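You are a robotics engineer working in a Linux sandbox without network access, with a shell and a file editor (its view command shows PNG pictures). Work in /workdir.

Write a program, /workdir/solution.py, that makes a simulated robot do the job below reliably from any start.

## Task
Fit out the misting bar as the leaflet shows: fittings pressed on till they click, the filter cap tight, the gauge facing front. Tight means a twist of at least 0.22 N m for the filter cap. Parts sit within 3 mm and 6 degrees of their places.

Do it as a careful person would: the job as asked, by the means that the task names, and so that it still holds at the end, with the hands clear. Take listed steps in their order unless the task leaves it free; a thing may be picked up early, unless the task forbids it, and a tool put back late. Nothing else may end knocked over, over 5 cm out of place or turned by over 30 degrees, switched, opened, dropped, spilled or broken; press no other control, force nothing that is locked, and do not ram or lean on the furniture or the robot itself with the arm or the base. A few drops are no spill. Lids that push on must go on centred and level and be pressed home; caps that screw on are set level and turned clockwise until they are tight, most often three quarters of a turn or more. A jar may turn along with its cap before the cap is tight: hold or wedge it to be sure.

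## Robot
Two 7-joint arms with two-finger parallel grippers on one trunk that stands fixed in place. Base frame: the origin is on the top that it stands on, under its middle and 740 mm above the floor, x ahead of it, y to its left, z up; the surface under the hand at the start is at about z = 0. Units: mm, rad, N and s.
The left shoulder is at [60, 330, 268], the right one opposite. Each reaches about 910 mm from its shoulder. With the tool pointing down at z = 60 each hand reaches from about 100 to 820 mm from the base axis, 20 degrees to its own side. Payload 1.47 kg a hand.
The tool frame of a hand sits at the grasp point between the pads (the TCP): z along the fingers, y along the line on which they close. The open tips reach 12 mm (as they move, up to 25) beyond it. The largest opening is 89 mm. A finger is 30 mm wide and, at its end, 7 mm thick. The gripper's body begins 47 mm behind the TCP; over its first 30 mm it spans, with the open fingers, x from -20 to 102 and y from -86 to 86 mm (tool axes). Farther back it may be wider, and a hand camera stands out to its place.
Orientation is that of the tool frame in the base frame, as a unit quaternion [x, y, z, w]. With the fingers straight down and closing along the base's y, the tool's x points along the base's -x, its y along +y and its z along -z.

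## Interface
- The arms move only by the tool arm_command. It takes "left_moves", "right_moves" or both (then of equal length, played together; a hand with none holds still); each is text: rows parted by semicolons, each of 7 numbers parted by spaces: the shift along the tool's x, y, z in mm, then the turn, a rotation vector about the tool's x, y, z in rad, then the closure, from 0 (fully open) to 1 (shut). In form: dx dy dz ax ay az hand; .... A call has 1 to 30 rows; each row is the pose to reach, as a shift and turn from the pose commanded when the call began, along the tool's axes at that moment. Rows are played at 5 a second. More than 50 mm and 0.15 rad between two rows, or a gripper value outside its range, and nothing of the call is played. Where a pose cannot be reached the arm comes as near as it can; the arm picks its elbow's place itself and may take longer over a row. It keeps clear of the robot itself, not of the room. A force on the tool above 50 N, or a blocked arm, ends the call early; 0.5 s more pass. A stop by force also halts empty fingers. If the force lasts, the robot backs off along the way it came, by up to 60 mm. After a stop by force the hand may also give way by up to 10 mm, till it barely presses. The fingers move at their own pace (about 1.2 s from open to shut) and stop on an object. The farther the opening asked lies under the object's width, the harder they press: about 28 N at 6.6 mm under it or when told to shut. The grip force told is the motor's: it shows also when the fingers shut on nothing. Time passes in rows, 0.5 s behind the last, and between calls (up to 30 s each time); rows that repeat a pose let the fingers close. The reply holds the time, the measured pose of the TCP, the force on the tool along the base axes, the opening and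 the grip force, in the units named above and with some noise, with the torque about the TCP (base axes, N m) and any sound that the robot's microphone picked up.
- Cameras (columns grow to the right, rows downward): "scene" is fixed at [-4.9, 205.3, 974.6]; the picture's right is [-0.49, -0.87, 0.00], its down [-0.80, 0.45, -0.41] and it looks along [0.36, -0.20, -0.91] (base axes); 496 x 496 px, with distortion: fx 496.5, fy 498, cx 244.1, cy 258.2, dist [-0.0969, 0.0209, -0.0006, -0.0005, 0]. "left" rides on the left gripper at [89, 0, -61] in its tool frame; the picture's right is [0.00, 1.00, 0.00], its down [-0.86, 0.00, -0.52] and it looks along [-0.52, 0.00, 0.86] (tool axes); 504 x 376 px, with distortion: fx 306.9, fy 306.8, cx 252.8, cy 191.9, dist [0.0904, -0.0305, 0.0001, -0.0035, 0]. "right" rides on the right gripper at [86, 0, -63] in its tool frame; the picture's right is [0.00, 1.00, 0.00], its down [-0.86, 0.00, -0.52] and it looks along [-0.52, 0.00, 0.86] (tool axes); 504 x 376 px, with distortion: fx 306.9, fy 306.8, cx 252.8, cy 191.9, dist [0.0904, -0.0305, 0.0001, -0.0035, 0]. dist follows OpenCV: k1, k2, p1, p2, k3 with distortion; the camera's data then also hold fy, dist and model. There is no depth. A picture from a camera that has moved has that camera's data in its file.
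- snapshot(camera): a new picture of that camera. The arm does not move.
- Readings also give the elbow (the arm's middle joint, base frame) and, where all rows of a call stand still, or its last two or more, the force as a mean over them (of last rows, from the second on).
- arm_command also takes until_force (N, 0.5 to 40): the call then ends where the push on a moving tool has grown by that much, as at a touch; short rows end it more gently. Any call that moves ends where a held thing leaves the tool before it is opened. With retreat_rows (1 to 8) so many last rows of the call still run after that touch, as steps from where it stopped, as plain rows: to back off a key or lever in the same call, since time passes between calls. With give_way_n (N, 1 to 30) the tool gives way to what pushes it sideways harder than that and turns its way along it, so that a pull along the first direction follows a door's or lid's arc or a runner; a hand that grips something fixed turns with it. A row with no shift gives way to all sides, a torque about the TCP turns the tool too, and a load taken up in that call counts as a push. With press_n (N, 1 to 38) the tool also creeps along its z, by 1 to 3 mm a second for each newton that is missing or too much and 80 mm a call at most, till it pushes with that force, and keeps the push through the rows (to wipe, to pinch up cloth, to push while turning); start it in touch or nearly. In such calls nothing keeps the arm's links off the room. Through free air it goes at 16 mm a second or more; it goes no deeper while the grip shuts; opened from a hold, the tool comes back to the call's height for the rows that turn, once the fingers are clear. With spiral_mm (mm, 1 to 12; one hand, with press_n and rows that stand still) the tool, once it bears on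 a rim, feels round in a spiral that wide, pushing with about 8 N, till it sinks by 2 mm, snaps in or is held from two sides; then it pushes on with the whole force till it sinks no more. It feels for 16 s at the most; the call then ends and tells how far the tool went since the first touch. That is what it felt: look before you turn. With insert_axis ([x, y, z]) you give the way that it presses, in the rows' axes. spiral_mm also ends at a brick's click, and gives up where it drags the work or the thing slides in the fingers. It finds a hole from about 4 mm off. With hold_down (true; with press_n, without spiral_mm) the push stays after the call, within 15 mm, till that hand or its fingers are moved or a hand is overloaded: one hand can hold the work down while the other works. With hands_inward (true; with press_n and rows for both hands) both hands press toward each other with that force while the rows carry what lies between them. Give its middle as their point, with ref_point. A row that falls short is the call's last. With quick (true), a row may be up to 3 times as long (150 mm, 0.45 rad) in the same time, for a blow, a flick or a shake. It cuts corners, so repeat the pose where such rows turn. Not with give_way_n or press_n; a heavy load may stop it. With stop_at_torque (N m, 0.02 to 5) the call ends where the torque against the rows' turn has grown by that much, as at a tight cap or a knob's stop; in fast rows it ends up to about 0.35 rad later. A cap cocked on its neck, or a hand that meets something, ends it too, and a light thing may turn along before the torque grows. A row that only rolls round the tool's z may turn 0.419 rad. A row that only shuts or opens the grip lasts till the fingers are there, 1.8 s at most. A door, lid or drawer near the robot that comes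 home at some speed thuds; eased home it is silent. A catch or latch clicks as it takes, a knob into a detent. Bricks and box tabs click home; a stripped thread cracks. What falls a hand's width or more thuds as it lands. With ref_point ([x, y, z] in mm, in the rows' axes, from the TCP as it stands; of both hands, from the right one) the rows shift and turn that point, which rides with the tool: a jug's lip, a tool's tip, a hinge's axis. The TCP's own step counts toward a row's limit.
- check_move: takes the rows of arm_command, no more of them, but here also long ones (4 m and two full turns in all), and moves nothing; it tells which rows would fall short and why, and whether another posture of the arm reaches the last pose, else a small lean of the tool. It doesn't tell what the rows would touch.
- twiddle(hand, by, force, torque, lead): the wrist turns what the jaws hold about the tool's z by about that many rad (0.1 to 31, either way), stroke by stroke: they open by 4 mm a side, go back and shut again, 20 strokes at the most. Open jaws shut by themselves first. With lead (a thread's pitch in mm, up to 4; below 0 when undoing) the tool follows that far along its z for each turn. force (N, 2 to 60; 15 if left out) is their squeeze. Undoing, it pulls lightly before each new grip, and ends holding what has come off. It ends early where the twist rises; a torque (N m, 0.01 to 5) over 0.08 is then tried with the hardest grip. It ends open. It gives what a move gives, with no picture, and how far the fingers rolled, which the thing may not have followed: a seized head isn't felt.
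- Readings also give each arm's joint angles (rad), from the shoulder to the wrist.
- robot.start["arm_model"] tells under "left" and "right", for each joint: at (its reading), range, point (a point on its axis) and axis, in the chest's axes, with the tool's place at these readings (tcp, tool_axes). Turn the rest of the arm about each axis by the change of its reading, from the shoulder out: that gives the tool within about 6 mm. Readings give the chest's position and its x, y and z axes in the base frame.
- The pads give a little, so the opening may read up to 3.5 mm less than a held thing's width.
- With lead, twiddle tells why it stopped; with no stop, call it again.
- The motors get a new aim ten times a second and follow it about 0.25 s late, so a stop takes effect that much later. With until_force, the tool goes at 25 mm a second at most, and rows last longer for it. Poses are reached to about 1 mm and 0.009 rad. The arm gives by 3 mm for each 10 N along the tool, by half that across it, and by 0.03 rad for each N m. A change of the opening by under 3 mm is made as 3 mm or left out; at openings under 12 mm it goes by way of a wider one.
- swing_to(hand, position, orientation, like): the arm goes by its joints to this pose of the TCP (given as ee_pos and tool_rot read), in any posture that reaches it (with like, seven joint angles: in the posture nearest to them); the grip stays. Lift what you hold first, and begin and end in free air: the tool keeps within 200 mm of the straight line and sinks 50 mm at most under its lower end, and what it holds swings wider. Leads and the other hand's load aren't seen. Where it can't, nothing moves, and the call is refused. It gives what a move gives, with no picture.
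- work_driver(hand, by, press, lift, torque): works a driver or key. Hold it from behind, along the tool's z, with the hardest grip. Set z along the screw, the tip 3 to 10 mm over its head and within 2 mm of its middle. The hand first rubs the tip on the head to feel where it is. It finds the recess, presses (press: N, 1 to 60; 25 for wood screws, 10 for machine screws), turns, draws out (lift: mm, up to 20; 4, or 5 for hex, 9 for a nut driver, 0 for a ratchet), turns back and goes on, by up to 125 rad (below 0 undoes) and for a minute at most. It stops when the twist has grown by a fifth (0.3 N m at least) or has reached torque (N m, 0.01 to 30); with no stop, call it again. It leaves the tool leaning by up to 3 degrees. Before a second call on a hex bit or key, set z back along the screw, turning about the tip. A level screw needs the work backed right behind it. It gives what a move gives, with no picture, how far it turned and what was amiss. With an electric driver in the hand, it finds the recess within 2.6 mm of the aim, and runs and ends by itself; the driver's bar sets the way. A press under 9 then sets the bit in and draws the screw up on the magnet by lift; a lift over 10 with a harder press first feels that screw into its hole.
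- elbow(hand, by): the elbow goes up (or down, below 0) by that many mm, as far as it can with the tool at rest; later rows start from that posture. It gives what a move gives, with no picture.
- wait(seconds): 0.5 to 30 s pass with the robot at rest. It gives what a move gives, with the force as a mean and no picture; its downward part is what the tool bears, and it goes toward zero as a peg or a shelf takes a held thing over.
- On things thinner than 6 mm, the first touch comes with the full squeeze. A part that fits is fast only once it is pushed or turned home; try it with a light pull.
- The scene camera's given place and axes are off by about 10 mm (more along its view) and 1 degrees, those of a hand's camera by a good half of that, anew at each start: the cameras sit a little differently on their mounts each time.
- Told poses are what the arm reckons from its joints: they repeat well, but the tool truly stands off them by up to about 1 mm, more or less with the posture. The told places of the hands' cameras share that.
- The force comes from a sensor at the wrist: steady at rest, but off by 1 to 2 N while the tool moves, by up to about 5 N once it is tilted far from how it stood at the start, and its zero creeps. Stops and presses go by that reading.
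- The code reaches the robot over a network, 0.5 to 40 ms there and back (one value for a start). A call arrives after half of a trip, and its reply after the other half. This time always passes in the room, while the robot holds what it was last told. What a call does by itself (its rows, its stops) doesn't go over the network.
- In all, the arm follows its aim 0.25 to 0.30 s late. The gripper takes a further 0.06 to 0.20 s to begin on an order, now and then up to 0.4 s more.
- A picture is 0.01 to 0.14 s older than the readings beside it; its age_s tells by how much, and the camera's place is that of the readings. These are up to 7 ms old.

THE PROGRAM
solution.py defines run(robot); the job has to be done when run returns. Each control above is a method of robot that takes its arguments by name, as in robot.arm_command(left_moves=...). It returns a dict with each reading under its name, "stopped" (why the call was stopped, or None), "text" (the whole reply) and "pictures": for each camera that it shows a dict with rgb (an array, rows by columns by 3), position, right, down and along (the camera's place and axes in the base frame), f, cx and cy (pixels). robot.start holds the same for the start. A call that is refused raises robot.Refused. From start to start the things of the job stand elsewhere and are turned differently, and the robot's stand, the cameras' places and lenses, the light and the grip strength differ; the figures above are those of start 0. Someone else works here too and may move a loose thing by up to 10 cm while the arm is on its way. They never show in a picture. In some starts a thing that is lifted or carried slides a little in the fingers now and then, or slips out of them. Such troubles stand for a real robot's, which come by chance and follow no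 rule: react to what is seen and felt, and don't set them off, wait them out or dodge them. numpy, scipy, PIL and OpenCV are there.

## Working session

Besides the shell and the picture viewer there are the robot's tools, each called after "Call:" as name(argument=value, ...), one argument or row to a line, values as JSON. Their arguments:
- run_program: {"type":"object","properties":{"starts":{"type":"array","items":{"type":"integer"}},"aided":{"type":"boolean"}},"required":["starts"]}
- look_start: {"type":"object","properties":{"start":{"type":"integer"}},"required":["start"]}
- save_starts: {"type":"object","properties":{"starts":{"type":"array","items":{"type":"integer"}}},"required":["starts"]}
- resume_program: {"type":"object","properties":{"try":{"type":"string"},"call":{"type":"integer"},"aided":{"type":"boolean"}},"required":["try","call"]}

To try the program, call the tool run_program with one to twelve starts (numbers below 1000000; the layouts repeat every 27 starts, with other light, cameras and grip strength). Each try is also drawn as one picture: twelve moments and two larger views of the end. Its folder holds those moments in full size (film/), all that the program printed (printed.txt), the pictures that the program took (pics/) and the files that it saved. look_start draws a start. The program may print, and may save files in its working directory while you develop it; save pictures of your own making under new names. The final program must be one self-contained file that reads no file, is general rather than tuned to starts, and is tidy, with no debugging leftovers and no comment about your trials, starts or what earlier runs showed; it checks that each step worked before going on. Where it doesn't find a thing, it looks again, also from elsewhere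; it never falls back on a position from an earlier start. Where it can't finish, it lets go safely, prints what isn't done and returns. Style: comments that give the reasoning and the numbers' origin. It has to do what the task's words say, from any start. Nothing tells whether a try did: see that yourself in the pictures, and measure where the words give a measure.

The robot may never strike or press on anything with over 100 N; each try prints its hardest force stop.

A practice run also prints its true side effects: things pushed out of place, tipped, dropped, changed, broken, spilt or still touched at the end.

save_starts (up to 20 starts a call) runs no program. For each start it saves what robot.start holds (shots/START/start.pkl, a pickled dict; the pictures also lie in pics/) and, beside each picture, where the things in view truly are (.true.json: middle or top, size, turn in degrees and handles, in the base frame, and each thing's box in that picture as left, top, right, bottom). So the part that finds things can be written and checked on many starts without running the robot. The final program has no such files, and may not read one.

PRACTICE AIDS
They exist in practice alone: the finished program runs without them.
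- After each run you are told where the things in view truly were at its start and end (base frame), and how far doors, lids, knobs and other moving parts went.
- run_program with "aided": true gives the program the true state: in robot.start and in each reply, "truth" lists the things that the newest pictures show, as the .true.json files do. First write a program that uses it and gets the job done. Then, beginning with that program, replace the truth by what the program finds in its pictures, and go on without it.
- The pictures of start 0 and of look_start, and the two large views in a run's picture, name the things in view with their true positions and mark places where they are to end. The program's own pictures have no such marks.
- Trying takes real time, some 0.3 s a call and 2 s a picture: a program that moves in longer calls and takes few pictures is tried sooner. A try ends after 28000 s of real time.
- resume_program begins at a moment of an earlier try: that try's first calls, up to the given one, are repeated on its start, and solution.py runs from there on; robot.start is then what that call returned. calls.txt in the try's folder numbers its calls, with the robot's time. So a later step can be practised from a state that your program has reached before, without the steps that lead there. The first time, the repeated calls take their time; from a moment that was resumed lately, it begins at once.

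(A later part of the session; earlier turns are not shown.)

View /workdir/view/a.png

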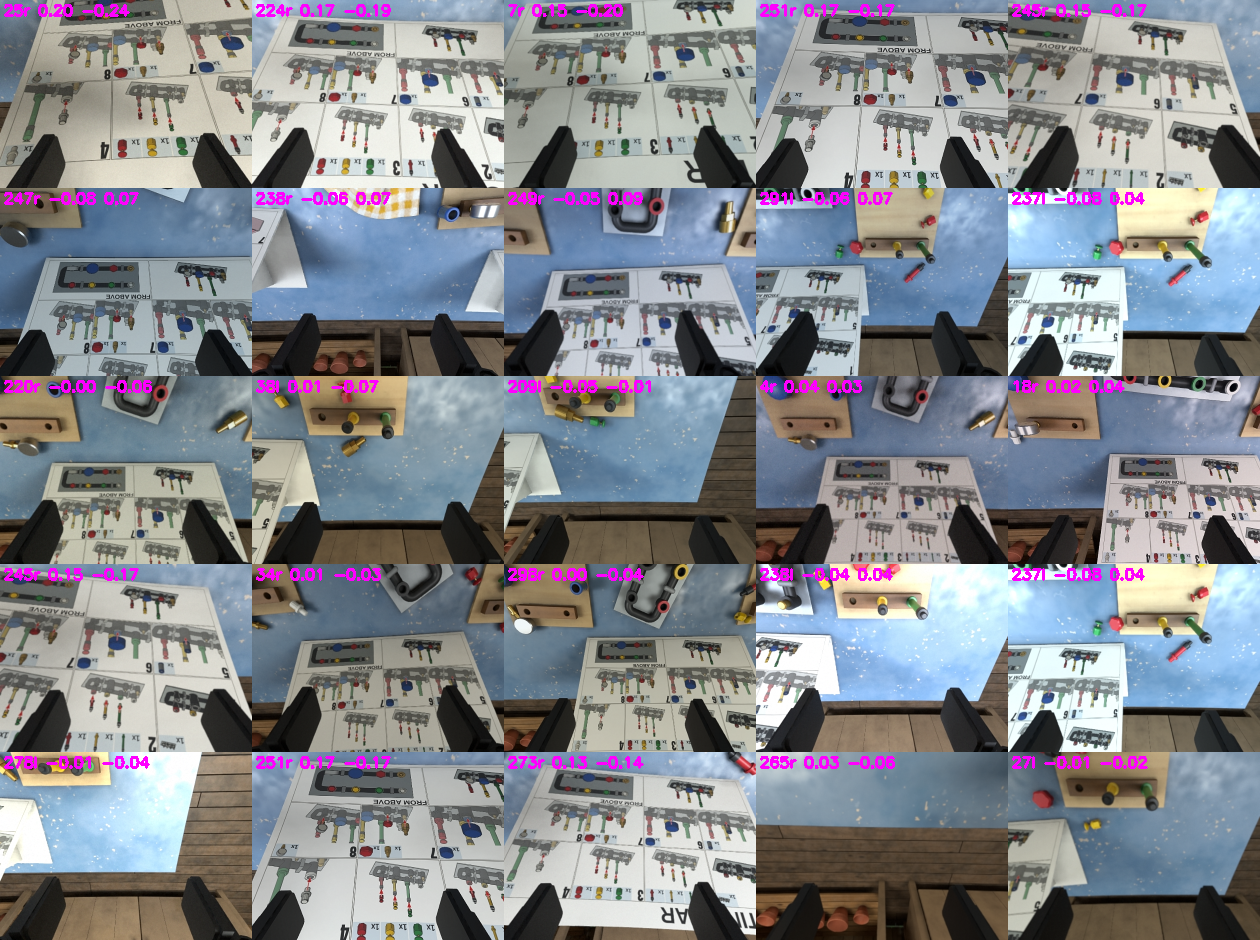

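```bash
cd /workdir && ls && wc -l src/*.py && cat tools/casts.py && sed -n 1,140p src/c_vision.py
```

```text
__pycache__
data
exp
pics
runs
shots
solution.py
src
src_ctx10
src_ctx3
src_ctx4
src_ctx5
src_ctx7
src_ctx8
src_ctx9
start0
tools
view
   159 src/a_geometry.py
   261 src/b_kit.py
   499 src/c_vision.py
   269 src/d_space.py
   272 src/e_hand.py
   271 src/f_bench.py
   185 src/g_plan.py
   518 src/h_job.py
  2434 total
exec(open('/workdir/tools/dev.py').read())
def uv(rgb):
    level = np.log(cv2.GaussianBlur(rgb.astype(np.float32), (0, 0), 0.6) + 8)
    return level[..., 0] - level[..., 1], level[..., 2] - level[..., 1], level.max(-1)
def old(u,v):
    b=(v - u > 0.22) & (v - u < 0.55)
    return np.array([np.median(u[b]), np.median(v[b])])-TABLE_TINT if b.mean()>.15 else np.full(2,np.nan)
def new(u,v):
    seed=np.percentile(v-u,85); b=np.abs(v-u-seed+0.03)<0.12
    return np.array([np.median(u[b]), np.median(v[b])])-TABLE_TINT, b.mean()
if __name__=='__main__':
  fs=sorted(glob.glob('/workdir/runs/034_start44/pics/*left.png'))[:9]
  for f in fs:
    u,v,l=uv(cv2.imread(f)[...,::-1]); print(f[-14:],np.percentile(v-u,[10,30,50,70,85,95]).round(2),old(u,v).round(2),new(u,v)[0].round(2))
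  res=[]
  for f in sorted(glob.glob('/workdir/shots/*/pics/*left.png')+glob.glob('/workdir/shots/*/pics/*right.png')):
    u,v,l=uv(cv2.imread(f)[...,::-1]); n,sh=new(u,v); res.append((*n,sh,np.exp(np.median(l)),*(old(u,v)-n)))
  res=np.array(res); print(len(res)); print(np.nanpercentile(res,[0,5,50,95,100],axis=0).round(2))


# --------------------------------------------------------------------------------------
# Seeing. Pictures become maps of how well each pixel fits each colour of the kit; a thing
# is located by laying its outline on the edges of these maps in several pictures at once.
# --------------------------------------------------------------------------------------


def ramp(value, zero, one):
    return np.clip((value - zero) / (one - zero), 0, 1)


TABLE_TINT = np.array([-0.18, 0.16])  # the table's log ratios of red and blue to green, in white light


def colour_maps(rgb, casts):
    """Membership from 0 to 1 in each colour. Log ratios to green don't change with shade;
    the ramps lie in the gaps between the materials' measured ratios. `casts` gathers the
    camera's colour cast, picture by picture, as read from the table."""
    level = np.log(cv2.GaussianBlur(rgb.astype(np.float32), (0, 0), 0.6) + 8)
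    u, v = level[..., 0] - level[..., 1], level[..., 2] - level[..., 1]
    bluish = (v - u > 0.22) & (v - u < 0.55)
    if bluish.mean() > 0.15:
        casts.append([np.median(u[bluish]), np.median(v[bluish])] - TABLE_TINT)
    cast = np.float32(np.median(casts, 0) if casts else (0, 0))
    u, v, light = u - cast[0], v - cast[1], level.max(-1)
    light = light - np.median(light)
    gold, redness, blueness = -u - v, u + 0.5 * v, v + 0.4 * u
    grey = ramp(np.hypot(u - 0.035, v + 0.055), 0.19, 0.12)  # warmed by light from the boards
    warm = ramp(u, -0.15, 0) * ramp(redness, 0.35, 0.2)
    maps = {
        "red": ramp(redness, 0.22, 0.42),
        "yellow": warm * ramp(gold, 0.35, 0.7),
        "brass": warm * ramp(gold, 0.17, 0.29) * ramp(gold, 1.0, 0.7),
        "green": ramp(gold, 0.25, 0.55) * ramp(u, 0, -0.2),
        "blue": ramp(blueness, 0.15, 0.27) * ramp(u, 0.2, 0.05),
        "white": grey * ramp(light, -0.3, 0.1),
        "metal": grey,
        "steel": grey,
        "black": ramp(light, -0.45, -0.85) * ramp(np.hypot(u, v), 0.45, 0.25),
        "wood": warm * ramp(v, -0.1, -0.18) * ramp(gold, 0.35, 0.22) * ramp(u - 0.2 * light, 0.3, 0.2),
        "rack": warm * ramp(u - 0.2 * light, 0.17, 0.27) * ramp(gold, 0.28, 0.18),
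        "table": ramp(v - u, 0.08, 0.2) * ramp(blueness, 0.27, 0.15),
        "none": np.zeros_like(u),
    }
    return np.uint8(np.stack([maps[c] for c in COLOURS]) * 255)


def sample(image, pixels):
    """Bilinear look-up at pixels (rows, columns, 2); zero outside the picture."""
    return cv2.remap(image, pixels.astype(np.float32), None, cv2.INTER_LINEAR).astype(np.float32)


class View:
    """A picture of a hand's camera, taken while that hand or the other one is the `worker`.
    `open` marks the pixels that no hand or load hides, `past_fingers` those that may show the load."""

    def __init__(self, picture, hand, worker):
        self.hand, self.tool, self.told = hand, worker.pose, told_camera(picture)
        self.rgb = np.ascontiguousarray(picture["rgb"])
        self.maps = colour_maps(self.rgb, hand.casts)
        self.focal = np.array([picture["f"], picture.get("fy", picture["f"])])
        self.centre = np.array([picture["cx"], picture["cy"]])
        self.lens = np.asarray(picture.get("dist", np.zeros(5)), float)
        self.open = np.zeros(self.rgb.shape[:2], np.uint8)
        self.open[2:-2, 2:-2] = 255
        # More is left out round the fingers while the camera's place on the hand is still uncertain.
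        for corners in finger_corners(hand.gap)[[0, 1, 2, 4, 5, 6]]:
            self.cover(self.open, carry(hand.pose, swollen(corners, 0 if hand.calibrated else 9)))
        self.past_fingers = self.open.copy()
        near_side = np.sign(carry(inverse(self.tool), self.eye)[1])
        for corners in hand_corners(worker.gap) if worker is not hand else ():
            for image in [self.open] + [self.past_fingers] * int(near_side * corners[:, 1].mean() > -1):
                self.cover(image, carry(self.tool, swollen(corners, 1)))
        for piece in worker.part.shape.pieces if worker.part else ():
            self.cover(self.open, carry(self.tool @ worker.grasp, swollen(piece.corners, 2)))

    @property
    def camera(self):
        return self.told @ self.hand.correction

    @property
    def eye(self):
        return self.camera[:3, 3]

    def project(self, points):
        local = carry(inverse(self.camera), points)
        # Points far outside the field of view are held at its rim, where the lens model still holds.
        flat = np.clip(local[..., :2] / np.maximum(local[..., 2:], 1e-3), -1.3, 1.3)
        x, y = flat[..., 0], flat[..., 1]
        k1, k2, p1, p2, k3 = self.lens
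        square = x * x + y * y
        radial = 1 + square * (k1 + square * (k2 + square * k3))
        bent = np.stack([x * radial + 2 * p1 * x * y + p2 * (square + 2 * x * x),
                         y * radial + 2 * p2 * x * y + p1 * (square + 2 * y * y)], -1)
        return bent * self.focal + self.centre

    def cover(self, image, corners):
        """Blanks the outline of a convex solid."""
        if carry(inverse(self.camera), corners)[:, 2].min() > 5:
            cv2.fillConvexPoly(image, cv2.convexHull(np.int32(np.round(self.project(corners)))), 0)

    def without(self, others):
        """This view, less the pixels that other things account for, save those that a part may lie on."""
        view = copy.copy(self)
        view.open = self.open.copy()
        for other in others:
            for piece in (piece for piece in other.shape.pieces if not other.flat or piece.corners[:, 2].max() > RACK_TOP):
                self.cover(view.open, carry(other.pose, piece.corners))
        return view

    def of_load(self, part, stand, others):
        """This view in the worker's tool frame, for the part that it holds; None if the stand
        doesn't show. The camera is put where the stand in this very picture says it is, which
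        takes out the errors of both arms. Whatever else has the part's colour is left out."""
        seen = fit([self], stand.shape, stand.pose, SIGHTED, others)
        if agreement([self], stand.shape, seen, others)[0] < MATCHED:
            return None
        view, alike = copy.copy(self), set(part.shape.colours) - {"black", "none"}
        view.open, view.told = self.past_fingers.copy(), stand.pose @ inverse(seen) @ self.told
        for other in (stand, *others):
            for piece in (piece for piece in other.shape.pieces if piece.colour in alike):
                view.cover(view.open, carry(other.pose, swollen(piece.corners, 1.5)))
        view.told = inverse(self.tool) @ view.told
        return view

    def colour_at(self, colours, pixels):
        """Membership of each pixel (nearest look-up) in its colour, and whether it is in view."""
        rows, columns = self.open.shape
        u = np.clip(pixels[..., 0] + 0.5, 0, columns - 1).astype(int)
        v = np.clip(pixels[..., 1] + 0.5, 0, rows - 1).astype(int)
        return self.maps[colours, v, u] / 255, self.open[v, u] > 0


def struck(shape, eye, points, reach, colours=None):
    """Whether the line from the eye through each point, `reach` times as long, meets a piece
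    (of the point's colour, if colours are given). All in the shape's frame."""
    rays = (points - eye) * reach
    towards = shape.middles - eye
    along = np.clip(rays @ towards.T / dot(rays, rays)[:, None], 0, 1)
```

```bash
cd /workdir && sed -n 140,499p src/c_vision.py
```

```text
    along = np.clip(rays @ towards.T / dot(rays, rays)[:, None], 0, 1)
    near = dot(towards, towards) - 2 * along * (rays @ towards.T) + along ** 2 * dot(rays, rays)[:, None] < shape.radii ** 2
    ray, piece = np.nonzero(near if colours is None else near & (colours[:, None] == shape.colours))
    height = (shape.planes[..., :3] @ eye + shape.planes[..., 3])[piece]
    rate = (shape.planes[piece, :, :3] @ rays[ray, :, None])[..., 0]
    share = -height / np.where(np.abs(rate) < 1e-9, 1e-9, rate)
    enter = np.where(rate < -1e-9, share, 0).max(1, initial=0)
    leave = np.where(rate >= -1e-9, share, 1).min(1, initial=1)
    result = np.zeros(len(points), bool)
    result[ray[enter < leave]] = True
    return result


class Outline:
    """The points of a shape's outline that a view shows, with the way out of it at each."""

    def __init__(self, view, shape, frame, others=()):
        self.view = view
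        eye = carry(inverse(frame), view.eye)
        sight = shape.points - eye
        facing = dot(shape.normals, sight[:, None])
        colours = shape.colours[shape.owner]
        rim = np.flatnonzero((facing[:, 0] * facing[:, 1] < 0) & (colours != "none"))
        points, colours = shape.points[rim], colours[rim]
        out = unit(np.cross(shape.tangents[rim], sight[rim]))
        out *= np.sign(dot(out, shape.normals[rim].sum(1)))[:, None]
        # A point counts if nothing hides it, and if no piece of its own colour lies beside it.
        lifted = points + 0.1 * out - 0.4 * unit(sight[rim])
        beside = points + out * length(sight[rim])[:, None] * 1.5 / view.focal[0]
        shown = ~struck(shape, eye, lifted, 1) & ~struck(shape, eye, beside, 2, colours)
        self.whole = shown.sum()
        for other in others:
            into = inverse(other.pose)
            shown &= ~struck(other.shape, carry(into, view.eye), carry(into @ frame, lifted), 0.99)
        shown &= view.colour_at(0, view.project(carry(frame, points)))[1]
        self.points, self.out = points[shown], out[shown]
        self.colours = np.array([COLOURS.index(c) for c in colours[shown]], int)
        self.pieces = shape.owner[rim][shown]

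    def match(self, frame, reach):
        """Searches `reach` pixels in and out for the edge at which each point's colour ends.
        Returns the points, their pixels per mm of motion, the edges' offsets and their clarity."""
        view = self.view
        points, out = carry(frame, self.points), self.out @ frame[:3, :3].T
        pixels = view.project(points)
        way = view.project(points + 0.1 * out) - pixels
        offsets = np.arange(-reach - 2, reach + 2.1, 0.5)
        line = pixels[:, None] + unit(way)[:, None] * offsets[:, None]
        member = np.zeros(line.shape[:2], np.float32)
        for colour in np.unique(self.colours):
            member[self.colours == colour] = sample(view.maps[colour], line[self.colours == colour]) / 255
        rgb, in_view = sample(view.rgb, line), sample(view.open, line) > 250
        # The colour must end within 2 px of the edge; the picture's own slope then places it finely.
        ending = np.maximum(member[:, :-8] - member[:, 8:], 0) * (in_view[:, :-8] & in_view[:, 8:])
        slope = length(rgb[:, 6:-2] - rgb[:, 2:-6])
        offsets = offsets[4:-4]
        rating = ending * np.sqrt(slope) * np.exp(-0.5 * (offsets / reach) ** 2)
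        best, row = rating.argmax(1), np.arange(len(points))
        near = np.abs(offsets - offsets[best, None]) <= 1.5
        peak = np.maximum(slope - 0.7 * (slope * near).max(1, keepdims=True), 0) * near + 1e-6 * near
        clarity = ending[row, best] * ramp(slope[row, best], 4, 14)
        return points, out * 10 * length(way)[:, None], peak @ offsets / peak.sum(1), clarity


FREE = np.array([8, 8, 8, 0.4, 0.4, 0.4])  # how far a first guess may be off: mm and rad, along the base axes
RESTING = np.array([8, 8, 0.2, 1e-3, 1e-3, 0.4])  # the same for a part that rests on a level surface
FLAT = np.array([15, 15, 1e-3, 1e-6, 1e-6, 0.1])  # and for a large thing that stands flat on the table
SIGHTED = np.array([2, 2, 1, 0.003, 0.003, 0.006])  # how far a known thing may seem off through an arm's own errors
IN_HAND = np.array([3, 1.2, 3, 0.04, 0.1, 0.04])  # a part between the pads, along the tool's axes
MATCHED = 0.24  # the least agreement of a thing that is there; an empty place matches about 0.1 by chance


def outlines(views, shape, frame, others=()):
    found = [Outline(view, shape, frame, others) for view in views]
    return [o for o in found if len(o.points) >= 6]


def edge_equations(outline, frame, reach, pivot):
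    """The weighted rows that tie a small motion about the pivot to the edges found."""
    points, rate, offset, clarity = outline.match(frame, reach)
    weight = np.sqrt(clarity / (1 + (offset / (0.35 * reach)) ** 2))
    # The errors of one picture go together, so its points count as 30 at the most.
    weight *= np.sqrt(min(1, 30 / len(points))) / 0.4
    return np.hstack([rate, np.cross(points - pivot, rate)]) * weight[:, None], offset * weight


def fit(views, shape, frame, spread=FREE, others=(), reaches=(6, 4, 3, 2)):
    """Moves a shape till its outline lies on the edges (Gauss-Newton). `spread` tells how
    far it is likely to be from the pose given."""
    moved = np.zeros(6)
    for reach in reaches:
        seen = outlines(views, shape, frame, others)
        for _ in range(2 if seen else 0):
            pivot = carry(frame, shape.middle)
            rows, offsets = (np.concatenate(part) for part in zip(*(edge_equations(o, frame, reach, pivot) for o in seen)))
            rows = rows * spread
            step = np.linalg.solve(rows.T @ rows + np.eye(6), rows.T @ offsets - moved)
            moved += step
            frame = about(pivot, spread * step) @ frame
    return frame


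def agreement(views, shape, frame, others=()):
    """The share of a shape's visible outline that lies on an edge of the right colour, and
    how many whole outlines the pictures show between them."""
    shares, weights = [], []
    for outline in outlines(views, shape, frame, others):
        _, _, offset, clarity = outline.match(frame, 3)
        # Bare steel often mirrors what lies beside it, so a missing edge there says little.
        trust = np.where(outline.colours == COLOURS.index("steel"), 0.3, 1)
        shares.append(np.average(np.sqrt(clarity) * np.exp(-0.5 * (offset / 1.2) ** 2), weights=trust))
        weights.append(len(offset) / outline.whole)
    # A quarter of a picture of no agreement is counted in, so that a glimpse proves little.
    return np.dot(shares, weights) / (sum(weights) + 0.25), sum(weights)


TABLE = (80, -650), (640, 780)  # the corners of the area in which the job's things may be
MOUNT = np.array([8, 8, 8, 0.012, 0.012, 0.012])  # how far a camera may sit off its told place, by the task's figures


def reconcile(hand, sightings, thing):
    """A first guess at a camera's true place, from the poses that single pictures give a thing."""
    first = levelled(sightings[0][1])
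    pixels = np.array([view.project(carry(frame, thing.shape.middles)) for view, frame in sightings])

    def misfit(moved):
        hand.correction, thing.pose = twist(moved[:6] * MOUNT), first @ twist(moved[6:] * FLAT)
        seen = np.array([view.project(carry(thing.pose, thing.shape.middles)) for view, _ in sightings])
        return np.r_[(seen - pixels).ravel() / 5, moved]

    misfit(least_squares(misfit, np.zeros(12), loss="soft_l1").x)


def calibrate(hand, views, things, reaches=(8, 5, 3, 2, 2)):
    """Finds the camera's true place on its hand together with the poses of flat-standing
    things: only the right place makes pictures from different sides agree."""
    size = 6 * len(things)
    spread = np.r_[np.tile(FLAT, len(things)), MOUNT]
    moved = np.r_[np.zeros(size), step_of(hand.correction)] / spread
    for reach in reaches:
        seen = [(k, o) for k, t in enumerate(things) for o in outlines(views, t.shape, t.pose)]
        for _ in range(3):
            normal, right = np.eye(size + 6), -moved
            for k, outline in seen:
                thing, view = things[k], outline.view
                rows, offsets = edge_equations(outline, thing.pose, reach, thing.middle)
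                full = np.zeros((len(rows), size + 6))
                full[:, 6 * k:6 * k + 6] = rows
                if view.hand is hand:
                    about_eye = np.hstack([rows[:, :3], rows[:, 3:] + np.cross(thing.middle - view.eye, rows[:, :3])])
                    full[:, size:] = -about_eye @ np.kron(np.eye(2), view.camera[:3, :3])
                full *= spread
                normal, right = normal + full.T @ full, right + full.T @ offsets
            step = np.linalg.solve(normal, right)
            moved, step = moved + step, (step * spread).reshape(-1, 6)
            for thing, own in zip(things, step):
                thing.pose = about(thing.middle, own) @ thing.pose
            hand.correction = hand.correction @ twist(step[-1])


def patches(views, mark, low, high):
    """The places where the pictures agree on a patch of colour, the most telling first."""
    colour, width, height = mark
    xs, ys = (np.arange(low[k], high[k], width / 5) for k in (0, 1))
    points = np.stack(np.meshgrid(xs, ys, [height], indexing="ij"), -1)[:, :, 0]
    total, seen = 0, 0.5
    for view in views:
        member, shown = view.colour_at(COLOURS.index(colour), view.project(points))
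        total, seen = total + member * shown, seen + shown
    share = total / seen
    # A patch of the right width stands out from its surroundings; a wide area does not.
    rating = cv2.GaussianBlur(share, (0, 0), 1.5) - 0.8 * cv2.GaussianBlur(share, (0, 0), 6)
    peaks = (rating == cv2.dilate(rating, np.ones((9, 9)))) & (rating > 0.07) & (seen > 1)
    return points[peaks][np.argsort(-rating[peaks])]


def sight_stand(view, stand):
    """The stand's pose by one picture of a camera that is not yet calibrated, and its agreement.
    The three coloured rings stand evenly in a row; the fit may also move it up, down and askew."""
    found = [patches([view], (colour, 22, 50), *TABLE)[:8] for colour in RISERS]
    green, yellow, red = (places[k] for places, k in zip(found, grid(*[np.arange(len(places)) for places in found])))
    misfit = length(green + red - 2 * yellow) + 0.5 * np.abs(length(red - green) - RINGS["red"] + RINGS["green"])
    frames = [pose(yellow[k] * [1, 1, 0]) @ turn(UP, heading(red[k] - green[k])) @ pose((-RINGS["yellow"], -ROW, 0))
              for k in np.argsort(misfit)[:3] if misfit[k] < 25]
    frames = [fit([view], stand.shape, frame, FLAT + [0, 0, 10, 0.012, 0.012, 0], (), (12, 8, 5, 3, 2)) for frame in frames]
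    return max(((frame, agreement([view], stand.shape, frame)[0]) for frame in frames), key=lambda f: f[1], default=(None, 0))


def colour_score(views, thing, frames):
    """How well each pose puts the thing's inside on its colours and its shell off them."""
    means = []
    for spots in (thing.inside, thing.shell):
        points, total, seen = carry(frames, spots[:, :3]), 0, 0.3
        for view in views:
            member, shown = view.colour_at(spots[:, 3].astype(int), view.project(points))
            total, seen = total + member * shown, seen + shown
        counted = (frames[..., 2:3, 2] < 0.96) | (spots[:, 2] > thing.spigot - 1)  # an upright spigot is hidden
        means.append(dot(total / seen, counted) / counted.sum(-1))
    return means[0] - 0.5 * means[1]


def hovering(part, frames, space):
    """How far each pose floats over what lies under it. Upright on a rack, a spigot is in a hole."""
    points = carry(frames, part.shape.corners[::2])
    height = (points[..., 2] - space.ground(points)).min(-1)
    racked = (frames[..., 2, 2] > 0.96) & (space.ground(frames[..., :3, 3]) == RACK_TOP)
    return height + part.spigot * racked


def buried(thing, frame, others):
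    """Whether a thing in this pose would reach well into another, as the leaflet's drawings would."""
    points = carry(frame, thing.shape.corners[::3] * 0.8 + thing.shape.middle * 0.2)
    return any(np.mean(o.shape.depth(carry(inverse(o.pose), points)).max(1) > 0.5) > 0.15
               for o in others if thing.flat or o.name != "board")


def apart(thing, frame, other):
    """How far the ends of a thing's axis (of a flat thing: its corners) lie apart in two poses,
    or else the rim of a dial, which is the same after half a turn."""
    marks = thing.shape.corners if thing.flat else thing.shape.middle * [[0], [2]]
    rim = 21 * length(np.cross(frame[:3, 1], other[:3, 1])) * (thing.name == "gauge")
    return max(length(carry(frame, marks) - carry(other, marks)).max(), rim)


def rough_poses(views, thing, mark, place, space):
    """Climbs toward the best colour score from many orientations at a patch, each by 30
    random steps at a time. Returns every climber's score and pose."""
    frames = turn(UP, thing.yaws)
    if not thing.flat:
        frames = np.concatenate([frames @ turn(X, 90 * DEG), turn(UP, np.arange(7) * np.pi / 7), frames[:1] @ turn(Y, np.pi)])
    spots = thing.inside[thing.inside[:, 3] == COLOURS.index(mark[0]), :3]
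    frames = pose((place - carry(frames, RANDOM.choice(spots, 30))) * [1, 1, 0], frames[:, None, :3, :3])
    size = length(thing.shape.corners - thing.shape.middle).max()
    stir = max(mark[1], 18) * np.r_[0.15, 0.15, 0, np.array([not thing.flat, not thing.flat, 1]) * 0.15 / size]
    for scale in (1, 1, 0.7, 0.5, 0.3, 0):
        frames = frames.reshape(-1, 4, 4)
        if not thing.flat:
            frames = raised(frames, -hovering(thing, frames, space))
        scores = colour_score(views, thing, frames).reshape(-1, 30)
        best = frames[30 * np.arange(len(scores)) + scores.argmax(1)]
        steps = RANDOM.normal(size=(len(best), 30, 6)) * stir * scale * (np.arange(30) > 0)[:, None]
        frames = about(carry(best, thing.shape.middle)[:, None], steps) @ best[:, None]
    return list(zip(scores.max(1), best))


def facing_views(views, place, count):
    """The pictures that show a place largest."""
    showing = [v for v in views if v.colour_at(0, v.project(place[None]))[1][0]]
    return sorted(showing, key=lambda v: length(v.eye - place))[:count]


def merit(views, thing, frame, others):
    """How sure it is that a thing stands in a pose: by its edges, its colours and its footing."""
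    score = (agreement(views, thing.shape, frame, others)[0] + colour_score(views, thing, frame)) / 2
    if not thing.flat:
        space = Space(others)
        score -= 0.03 * max(abs(hovering(thing, frame, space)) - 3, 0) + space.covered(carry(frame, thing.shape.middle[None]))[0]
    # Seen from above, a part looks much the same on its head, but seldom stands so.
    return score - buried(thing, frame, others) - (frame[2, 2] < -0.5) * (0.3 if thing.squat else 0.06)


def laid_down(part, frame, space):
    """The nearest pose in which a part rests on what lies under it, which tells its tilt
    better than pictures from above do. None if there is none, as when an edge props it up."""
    downs = part.rests @ frame[:3, :3].T
    down, middle = downs[downs[:, 2].argmin()], carry(frame, part.shape.middle)
    frame = about(middle, np.r_[0, 0, 0, swivel(down, -UP)]) @ frame
    height = hovering(part, frame, space)
    level = space.ground(carry(frame, part.shape.corners)).max() == space.ground(middle)
    return raised(frame, -height) if level and abs(height) < 5 and angle(down, -UP) < 30 * DEG else None


def settle(views, thing, frame, others, quick=False):
    """Refines a rough pose; returns it with its merit."""
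    reaches = thing.reaches[:-2] if quick else thing.reaches
    frame = fit(views, thing.shape, frame, FLAT if thing.flat else FREE, others, reaches)
    score = merit(views, thing, frame, others)
    resting = None if thing.flat else laid_down(thing, frame, Space(others))
    if resting is not None:
        resting = fit(views, thing.shape, resting, RESTING, others, reaches[-2:])
        rested = merit(views, thing, resting, others)
        if rested > score - 0.08:  # a free fit always does a little better
            return resting, rested
    return frame, score


def search(views, thing, others, guess=None, low=TABLE[0], high=TABLE[1]):
    """The best pose for a thing, as guessed or else within an area, and its merit."""
    others = [t for t in others if t.pose is not None and t is not thing]
    views = [view.without(others) for view in views]
    space = Space(others)
    rough = []
    for mark in thing.marks:
        places = patches(views, mark, low, high)
        for place in places[(space.round_points(places) > 0) & ~space.covered(places)][:3]:
            near = views if thing.flat else facing_views(views, place, 6)
            rough += [(score, frame, near) for score, frame in rough_poses(near, thing, mark, place, space)
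                      if not buried(thing, frame, others)]
    # Colours tell the place well but the orientation poorly: the edges decide among the best.
    distinct = [] if guess is None else [(guess, views)]
    for score, frame, near in sorted(rough, key=lambda r: -r[0]):
        if len(distinct) < 12 and all(apart(thing, frame, other) > 8 for other, _ in distinct):
            distinct.append((frame, near))
    tried = sorted(((*settle(near, thing, frame, others, quick=True), near) for frame, near in distinct), key=lambda t: -t[1])
    return max((settle(near, thing, frame, others) for frame, _, near in tried[:3]), key=lambda f: f[1], default=(None, 0))


def locate_load(views, part, grasp):
    """Where a held part is in the tool's frame, and its agreement. Besides the grasp given,
    the best of many slides and swivels along the pads are tried."""
    x, z, tilt = grid(np.arange(-12, 13, 3), np.arange(-12, 13, 3), np.arange(-40, 41, 10) * DEG)
    starts = about((0, 0, 18), np.column_stack([x, 0 * x, z, 0 * x, tilt, 0 * x])) @ grasp
    frames = [fit(views, part.shape, start, IN_HAND) for start in (grasp, *starts[np.argsort(-colour_score(views, part, starts))[:4]])]
    scores = [agreement(views, part.shape, frame)[0] - 0.004 * apart(part, frame, grasp) for frame in frames]
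    return frames[np.argmax(scores)], max(scores)


def doubt(views, shape, frame):
    """How far across its axis a held part's foot may be off, by the edges found: one sigma, in mm."""
    rows = np.vstack([np.diag(1 / IN_HAND), *(edge_equations(o, frame, 2, frame[:3, 3])[0] for o in outlines(views, shape, frame))])
    across = frame[:3, :2]
    return np.sqrt(np.linalg.eigvalsh(across.T @ np.linalg.inv(rows.T @ rows)[:3, :3] @ across)[-1])


def choose_rack(views, board):
    """Gives a board the rack, long or short, that the pictures show on it."""
    shapes = [board_shape(rack_length) for rack_length in RACK_LENGTHS]
    fits = [(shape, fit(views, shape, board.pose @ turn(UP, half), FLAT, (), (8, 5, 3))) for shape in shapes for half in (0, np.pi)]
    board.shape, board.pose = max(fits, key=lambda found: agreement(views, *found)[0])


def needle_contrast(view, face):
    """How much darker than its flanks the line is on which a dial's needle rests: from the
    hub down to the left. `face` has its origin in the middle of that side of the gauge."""
    along, aside, right, up = np.meshgrid(np.arange(0, 13), [0, -5, 5], np.arange(-2, 2.1, 0.5), np.arange(-2, 2.1), indexing="ij")
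    points = np.stack([right + (aside - along) * 0.707, up - (aside + along) * 0.707, 0 * up], -1)
    pixels = view.project(carry(face, points.reshape(-1, 3))).reshape(13 * 3, -1, 2)
    level = np.log(sample(view.rgb, pixels)[..., 1] + 8).reshape(13, 3, -1)
    return np.max(np.median(level[:, 1:].min(1) - level[:, 0], 0))


def find_clutter(views, known):
    """Whatever else is large and stands on the table, as balls: a block of 16 mm cells from
    which every cell is carved away through which a picture shows the table. Over 200 mm from
    the job's things there is no need to go, so there what was not seen counts as taken."""
    cells = np.stack(np.meshgrid(np.arange(70, 660, 16), np.arange(-800, 800, 16), np.arange(8, 280, 16), indexing="ij"), -1)
    seen, bare = np.zeros((2, *cells.shape[:3]))
    for view in views:
        member, shown = view.colour_at(COLOURS.index("table"), view.project(cells))
        seen, bare = seen + shown, bare + member * shown
    room = Space(known, floor=-np.inf).round_points(cells[:, :, 0].reshape(-1, 3)).reshape(cells.shape[:2])
    solid = (bare < 0.8) & ((seen >= 2) | (room[..., None] > 200))
    # Loose parts are under 64 mm wide and so don't count.
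    solid[..., 0] = ndimage.binary_opening(solid[..., 0] & (room > 25), np.ones((4, 4)))
    solid = np.logical_and.accumulate(solid, axis=2)
    skin = solid & ~ndimage.binary_erosion(solid, border_value=1)
    skin[..., -1] = solid[..., -1]
    clutter = Thing("clutter", Shape([drum("none", -2, -1, 1)], np.insert(cells[skin], 3, 13, axis=1)), [])
    clutter.pose = pose()
    return clutter
```

```bash
cd /workdir && cat src/f_bench.py
```

```text
# --------------------------------------------------------------------------------------
# Knowing the table: the first survey, and keeping up with things that get moved.
# --------------------------------------------------------------------------------------

# Heights that the hands stay over while things are unaccounted for: the leaflet, the
# stand with its tallest riser and nozzle, and a riser in its rack.
OVER_LEAFLET, OVER_STAND, OVER_PARTS = 270.0, 210.0, 145.0
# How far a thing at rest may be from where it was seen: if it was left alone, and if nudged.
STAYED, NUDGED = np.array([2, 2, 1e-3, 1e-6, 1e-6, 0.5]), np.array([4, 4, 1e-3, 1e-6, 1e-6, 3])  # turns in mm at its far end
# The least merit of a real find. Steel scores low, and white has many look-alikes.
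ENOUGH_MERIT = {"gauge": 0.3, "screen": 0.3, "stopper": 0.5, "leaflet": 0.25}


def believable(thing, score):
    return score > ENOUGH_MERIT.get(thing.name, 0.38)


class Bench:
    """The two hands and all that is known of the table. One hand works at a time."""

    def __init__(self, robot):
        self.robot, self.link = robot, Link(robot)
        self.hands = [Hand(side, self.link) for side in ("left", "right")]
        self.hand = self.hands[1]  # the one at work
        self.stand, self.boards, self.leaflet, self.parts = make_things()
        self.clutter, self.floor = [], OVER_LEAFLET
        self.steady = set()  # things that were doubted at a glance and then found where they were

    def things(self, *but):
        everything = (self.stand, self.leaflet, *self.boards, *self.clutter, *self.parts)
        return [thing for thing in everything if thing.pose is not None and thing not in but]

    def other(self, hand):
        return self.hands[hand is self.hands[0]]

    def space(self, hand, *but, parked=True):
        """What a hand has to keep clear of, with the other arm at rest or else where it is."""
        other = self.other(hand)
        joints = other.rest_posture() if parked else other.joints
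        return Space(self.things(*but), floor=self.floor, arm=other.as_obstacle(joints))

    def park(self, hand):
        """Takes an arm to its rest; where there is no way, it first goes back the way it came."""
        while np.abs(hand.rest_posture() - hand.joints).max() > 0.2:
            space = self.space(hand, parked=False)
            if not (hand.travel(hand.rest_posture(), space) or hand.step_back(space)):
                raise Setback(f"the {hand.side} arm finds no way to its rest")
        hand.trail.clear()

    def go(self, hand, joints):
        """Makes a hand the one at work and takes it to a posture; returns whether it got there."""
        self.park(self.other(hand))
        self.hand = hand
        return hand.travel(joints, self.space(hand))

    def snap(self, hand):
        return View(self.robot.snapshot(camera=hand.side)["pictures"][hand.side], hand, self.hand)

    def look(self, hand, target, distance, count=1, dislike=lambda sights: 0):
        """Up to `count` pictures of a point from above and from different sides, from farther off if need be."""
        views, target = [], np.asarray(target, float)

        def rating(sights):
            alike = [np.maximum(0.7 - angle(sights, target - view.eye), 0) for view in views]
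            slant = angle(sights, -UP)
            return np.where(slant < 53 * DEG, 1.5 * slant ** 2 + dislike(sights) + 5 * np.max(alike, 0, initial=0), np.inf)

        for _ in range(count):
            postures = (joints for farther in (1, 1.2, 1.45)
                        for joints in hand.viewpoints(LOOKING_DOWN, target, [distance * farther], self.space(hand), rating))
            if any(self.go(hand, joints) for joints in postures):
                views.append(self.snap(hand))
        return views

    def side_views(self, earlier):
        """Postures in which the idle hand sees the working hand's load well: from low down and
        from a new side, past that hand and the stand, and not against the leaflet's drawings."""
        hand, watcher = self.hand, self.other(self.hand)
        points = carry(hand.pose @ hand.grasp, hand.part.inside[::3, :3])
        target = (points.mean(0) + (hand.pose @ hand.grasp)[:3, 3]) / 2
        gripper = Shape([block("none", corners[0], corners[-1]) for corners in np.sort(hand_corners(hand.gap), axis=1)])

        def meets(shape, frame, eye, reach=1):
            return struck(shape, carry(inverse(frame), eye), carry(inverse(frame), points), reach)

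        def rating(sights):
            slant = angle(sights, -UP)
            cost = np.where((slant > 40 * DEG) & (slant < 76 * DEG), ((slant - 63 * DEG) / (20 * DEG)) ** 2, np.inf)
            for k in np.flatnonzero(np.isfinite(cost)):
                eye = target - 250 * sights[k]
                cost[k] += 5 * np.mean(meets(gripper, hand.pose, eye) | meets(self.stand.shape, self.stand.pose, eye))
                cost[k] += np.mean(meets(self.leaflet.shape, self.leaflet.pose, eye, 4))
            for view in earlier:
                alike = sights @ unit(target - view.eye)
                cost += np.where(alike < 0.97, (2 if view.hand is hand else 4) * alike ** 4, np.inf)
            return cost

        return watcher.viewpoints(LOOKING_ACROSS, target, [225, 290, 370], self.space(watcher, parked=False), rating)

    def watch(self, earlier):
        """One more picture of the load, by the idle hand; None if that gets nowhere."""
        watcher = self.other(self.hand)
        for _ in range(2):  # from its rest it may get to a side that it can't get to directly
            if any(watcher.travel(joints, self.space(watcher, parked=False)) for joints in self.side_views(earlier)):
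                return self.snap(watcher)
            self.park(watcher)

    def look_with_either(self, target, distance, count=1, **options):
        """The same by the hand at work, unless it cannot, or is empty and the other much nearer."""
        far = [length(hand.chain.shoulder - target) - 200 * (hand is self.hand) - 1000 * bool(hand.part) for hand in self.hands]
        for k in np.argsort(far):
            views = self.look(self.hands[k], target, distance, count, **options)
            if views:
                return views
        return []

    def spot(self, views, thing, place=None, radius=190):
        """Searches the pictures for a thing, near a place or all over; returns whether it is found."""
        area = () if place is None else (np.maximum(place[:2] - radius, (80, -800)), place[:2] + radius)
        guess, thing.pose = thing.pose, None
        self.restack()
        frame, score = search(views, thing, self.things(), guess, *area) if views else (None, 0)
        if believable(thing, score):
            thing.pose = frame
            self.restack()
        return thing.pose is not None

    def restack(self):
        """What is mounted goes with the stand."""
        for part in self.parts:
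            if part.mounted is not None:
                part.pose = None if self.stand.pose is None else self.stand.pose @ part.mounted

    def find(self, thing):
        """Looks for a thing where it should be, then round that place, then over the whole table."""
        close = 320 if thing.flat else 230
        if thing.pose is not None:
            thing.whereabouts = thing.middle
            views = self.look_with_either(thing.middle, close, 3)
            frame, score = settle(views, thing, thing.pose, self.things(thing))
            if believable(thing, score) and apart(thing, frame, thing.pose) < 8:
                thing.pose = frame
            else:
                self.spot(views, thing, thing.whereabouts, 60)
        self.restack()
        floor = self.floor
        places = [thing.whereabouts] * (thing.whereabouts is not None) + [np.array([300., y, 0]) for y in (150, -150, 420, -420)]
        try:
            for place in places:
                if thing.pose is None:
                    self.floor = max(floor, OVER_STAND if thing.flat else OVER_PARTS)
                    # The aim is a little different each time, so that a second search sees more.
                    views = self.look_with_either((place + RANDOM.uniform(-25, 25, 3)) * [1, 1, 0], RANDOM.uniform(330, 380), 3)
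                    self.follow_boards(views, thing)
                    if self.spot(views, thing, place, 230):
                        self.floor, place = floor, thing.middle
                        self.spot(self.look_with_either(place, close, 3) + views, thing, place, 190 if thing.flat else 60)
        finally:
            self.floor = floor
        if thing.pose is None:
            raise Lost(f"the {thing.name} is nowhere to be seen")

    def follow_boards(self, views, sought):
        """A part that has left its place may have taken its board along."""
        for board in self.boards * (not sought.flat):
            before, (share, shown) = board.pose, agreement(views, board.shape, board.pose)
            if shown > 1.2 and share < 0.35 and not self.spot(views, board, board.middle, 200):
                board.pose = before

    def catch_up(self, things):
        """Looks for things that may have left their places, the large ones first. A part that
        is lost holds up only its own step."""
        for thing in sorted(things, key=lambda thing: not thing.flat):
            before = thing.pose
            if thing.flat and before is not None:
                thing.whereabouts, thing.pose = thing.middle, None
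            try:
                self.find(thing)
                if before is not None and apart(thing, thing.pose, before) < 4:
                    self.steady.add(thing)
            except Lost:
                if thing.flat:
                    raise

    def still_there(self, view, thing, trust):
        """Fits a thing anew where it was last seen, and takes over that share of the change.
        False if the picture shows that place without it."""
        others, reach = self.things(thing), length(thing.shape.corners - thing.shape.middle).max()
        fits = []
        for spread in (STAYED, NUDGED):
            frame = fit([view], thing.shape, thing.pose, spread / [1, 1, 1, 1, 1, reach], others)
            fits.append((frame, *agreement([view], thing.shape, frame, others)))
        frame, share, shown = fits[int(fits[1][1] > fits[0][1] + 0.1)]
        if share > MATCHED and (thing.flat or apart(thing, frame, thing.pose) < 5):
            thing.pose = blend(thing.pose, frame, trust)
            self.restack()
            return True
        return shown < 0.5 or thing in self.steady

    def check_surroundings(self, place, focus):
        """One picture from where the hand is, to see that the things near a place are still there.
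        For the part in focus it counts a little less than the many pictures before it."""
        view = self.snap(self.hand)
        loose = [part for part in self.parts if part.pose is not None and part.mounted is None]
        near = [thing for thing in [self.stand, *loose] if length(thing.middle - place) < (260 if thing.flat else 130)]
        moved = [thing for thing in near if not self.still_there(view, thing, (thing is focus) * (1 if thing.flat else 0.3))]
        if moved:
            raise Moved(moved)
        return view

    def sightings(self, views):
        """The poses that single pictures give the stand, best first. Till the cameras are
        calibrated, pictures from different sides disagree too much to be used together."""
        found = sorted(((view, *sight_stand(view, self.stand)) for view in views), key=lambda f: -f[2])
        return [(view, frame) for view, frame, score in found if score > 0.4]

    def locate_stand(self, views):
        for y in (0, 250, -250, None):
            for _, frame in self.sightings(views):
                self.stand.pose = levelled(frame)
                return
            views = [] if y is None else self.look_with_either((300, y, 0), 460, 2)
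        raise Lost("the stand is nowhere to be seen")

    def adjust_camera(self, hand):
        """Calibrates a hand's camera on the stand; returns the pictures."""
        for _ in range(3):
            sightings = self.sightings(self.look(hand, self.stand.middle, 290, 5))
            views = [view for view, _ in sightings]
            if len(views) >= 3:
                reconcile(hand, sightings, self.stand)
                calibrate(hand, views, [self.stand])
                if all(agreement([view], self.stand.shape, self.stand.pose)[0] > 0.3 for view in views):
                    return views
            hand.correction = pose()
            self.locate_stand(views[-1:])
        raise Lost(f"the {hand.side} camera's pictures of the stand don't agree")

    def survey(self):
        """Finds the large things from high up, then each camera's true place, then the parts."""
        for hand in self.hands:
            hand.rise(350 - hand.pose[2, 3])
        views = [view for hand in self.hands[::-1] for y in (480, 250, 0) for view in self.look(hand, (360, y * hand.outward, 0), 480)]
        self.locate_stand(views)
        if not self.spot(views, self.leaflet, np.array([560, self.stand.pose[1, 3]]), 300):
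            self.leaflet.whereabouts = self.stand.middle + 280 * X
            self.find(self.leaflet)
        for hand, board in zip(self.hands, self.boards):
            if not self.spot(views, board, self.stand.middle + 330 * hand.outward * Y, 200):
                self.find(board)
        self.clutter, self.floor = [find_clutter(views, self.things())], OVER_PARTS
        for hand, board in zip(self.hands, self.boards):
            own = self.adjust_camera(hand) + self.look(hand, board.middle, 380, 4)
            choose_rack(own[-4:], board)
            calibrate(hand, own, [self.stand, board])
            hand.calibrated = True
            views += own
        self.clutter, middle = [], self.leaflet.middle[:2]
        self.leaflet.pose, _ = search(views, self.leaflet, self.things(), self.leaflet.pose, middle - 200, middle + 200)
        self.clutter = [find_clutter(views, self.things())]
        for part in self.parts:
            self.spot(views, part)
        self.floor = 0.0
        # The tilt of a part that an edge props up takes a closer look.
        self.catch_up([part for part in self.parts if part.pose is None or not self.at_rest(part)])

    def at_rest(self, part):
        resting = laid_down(part, part.pose, Space(self.things(part)))
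        return resting is not None and apart(part, resting, part.pose) < 0.5
```

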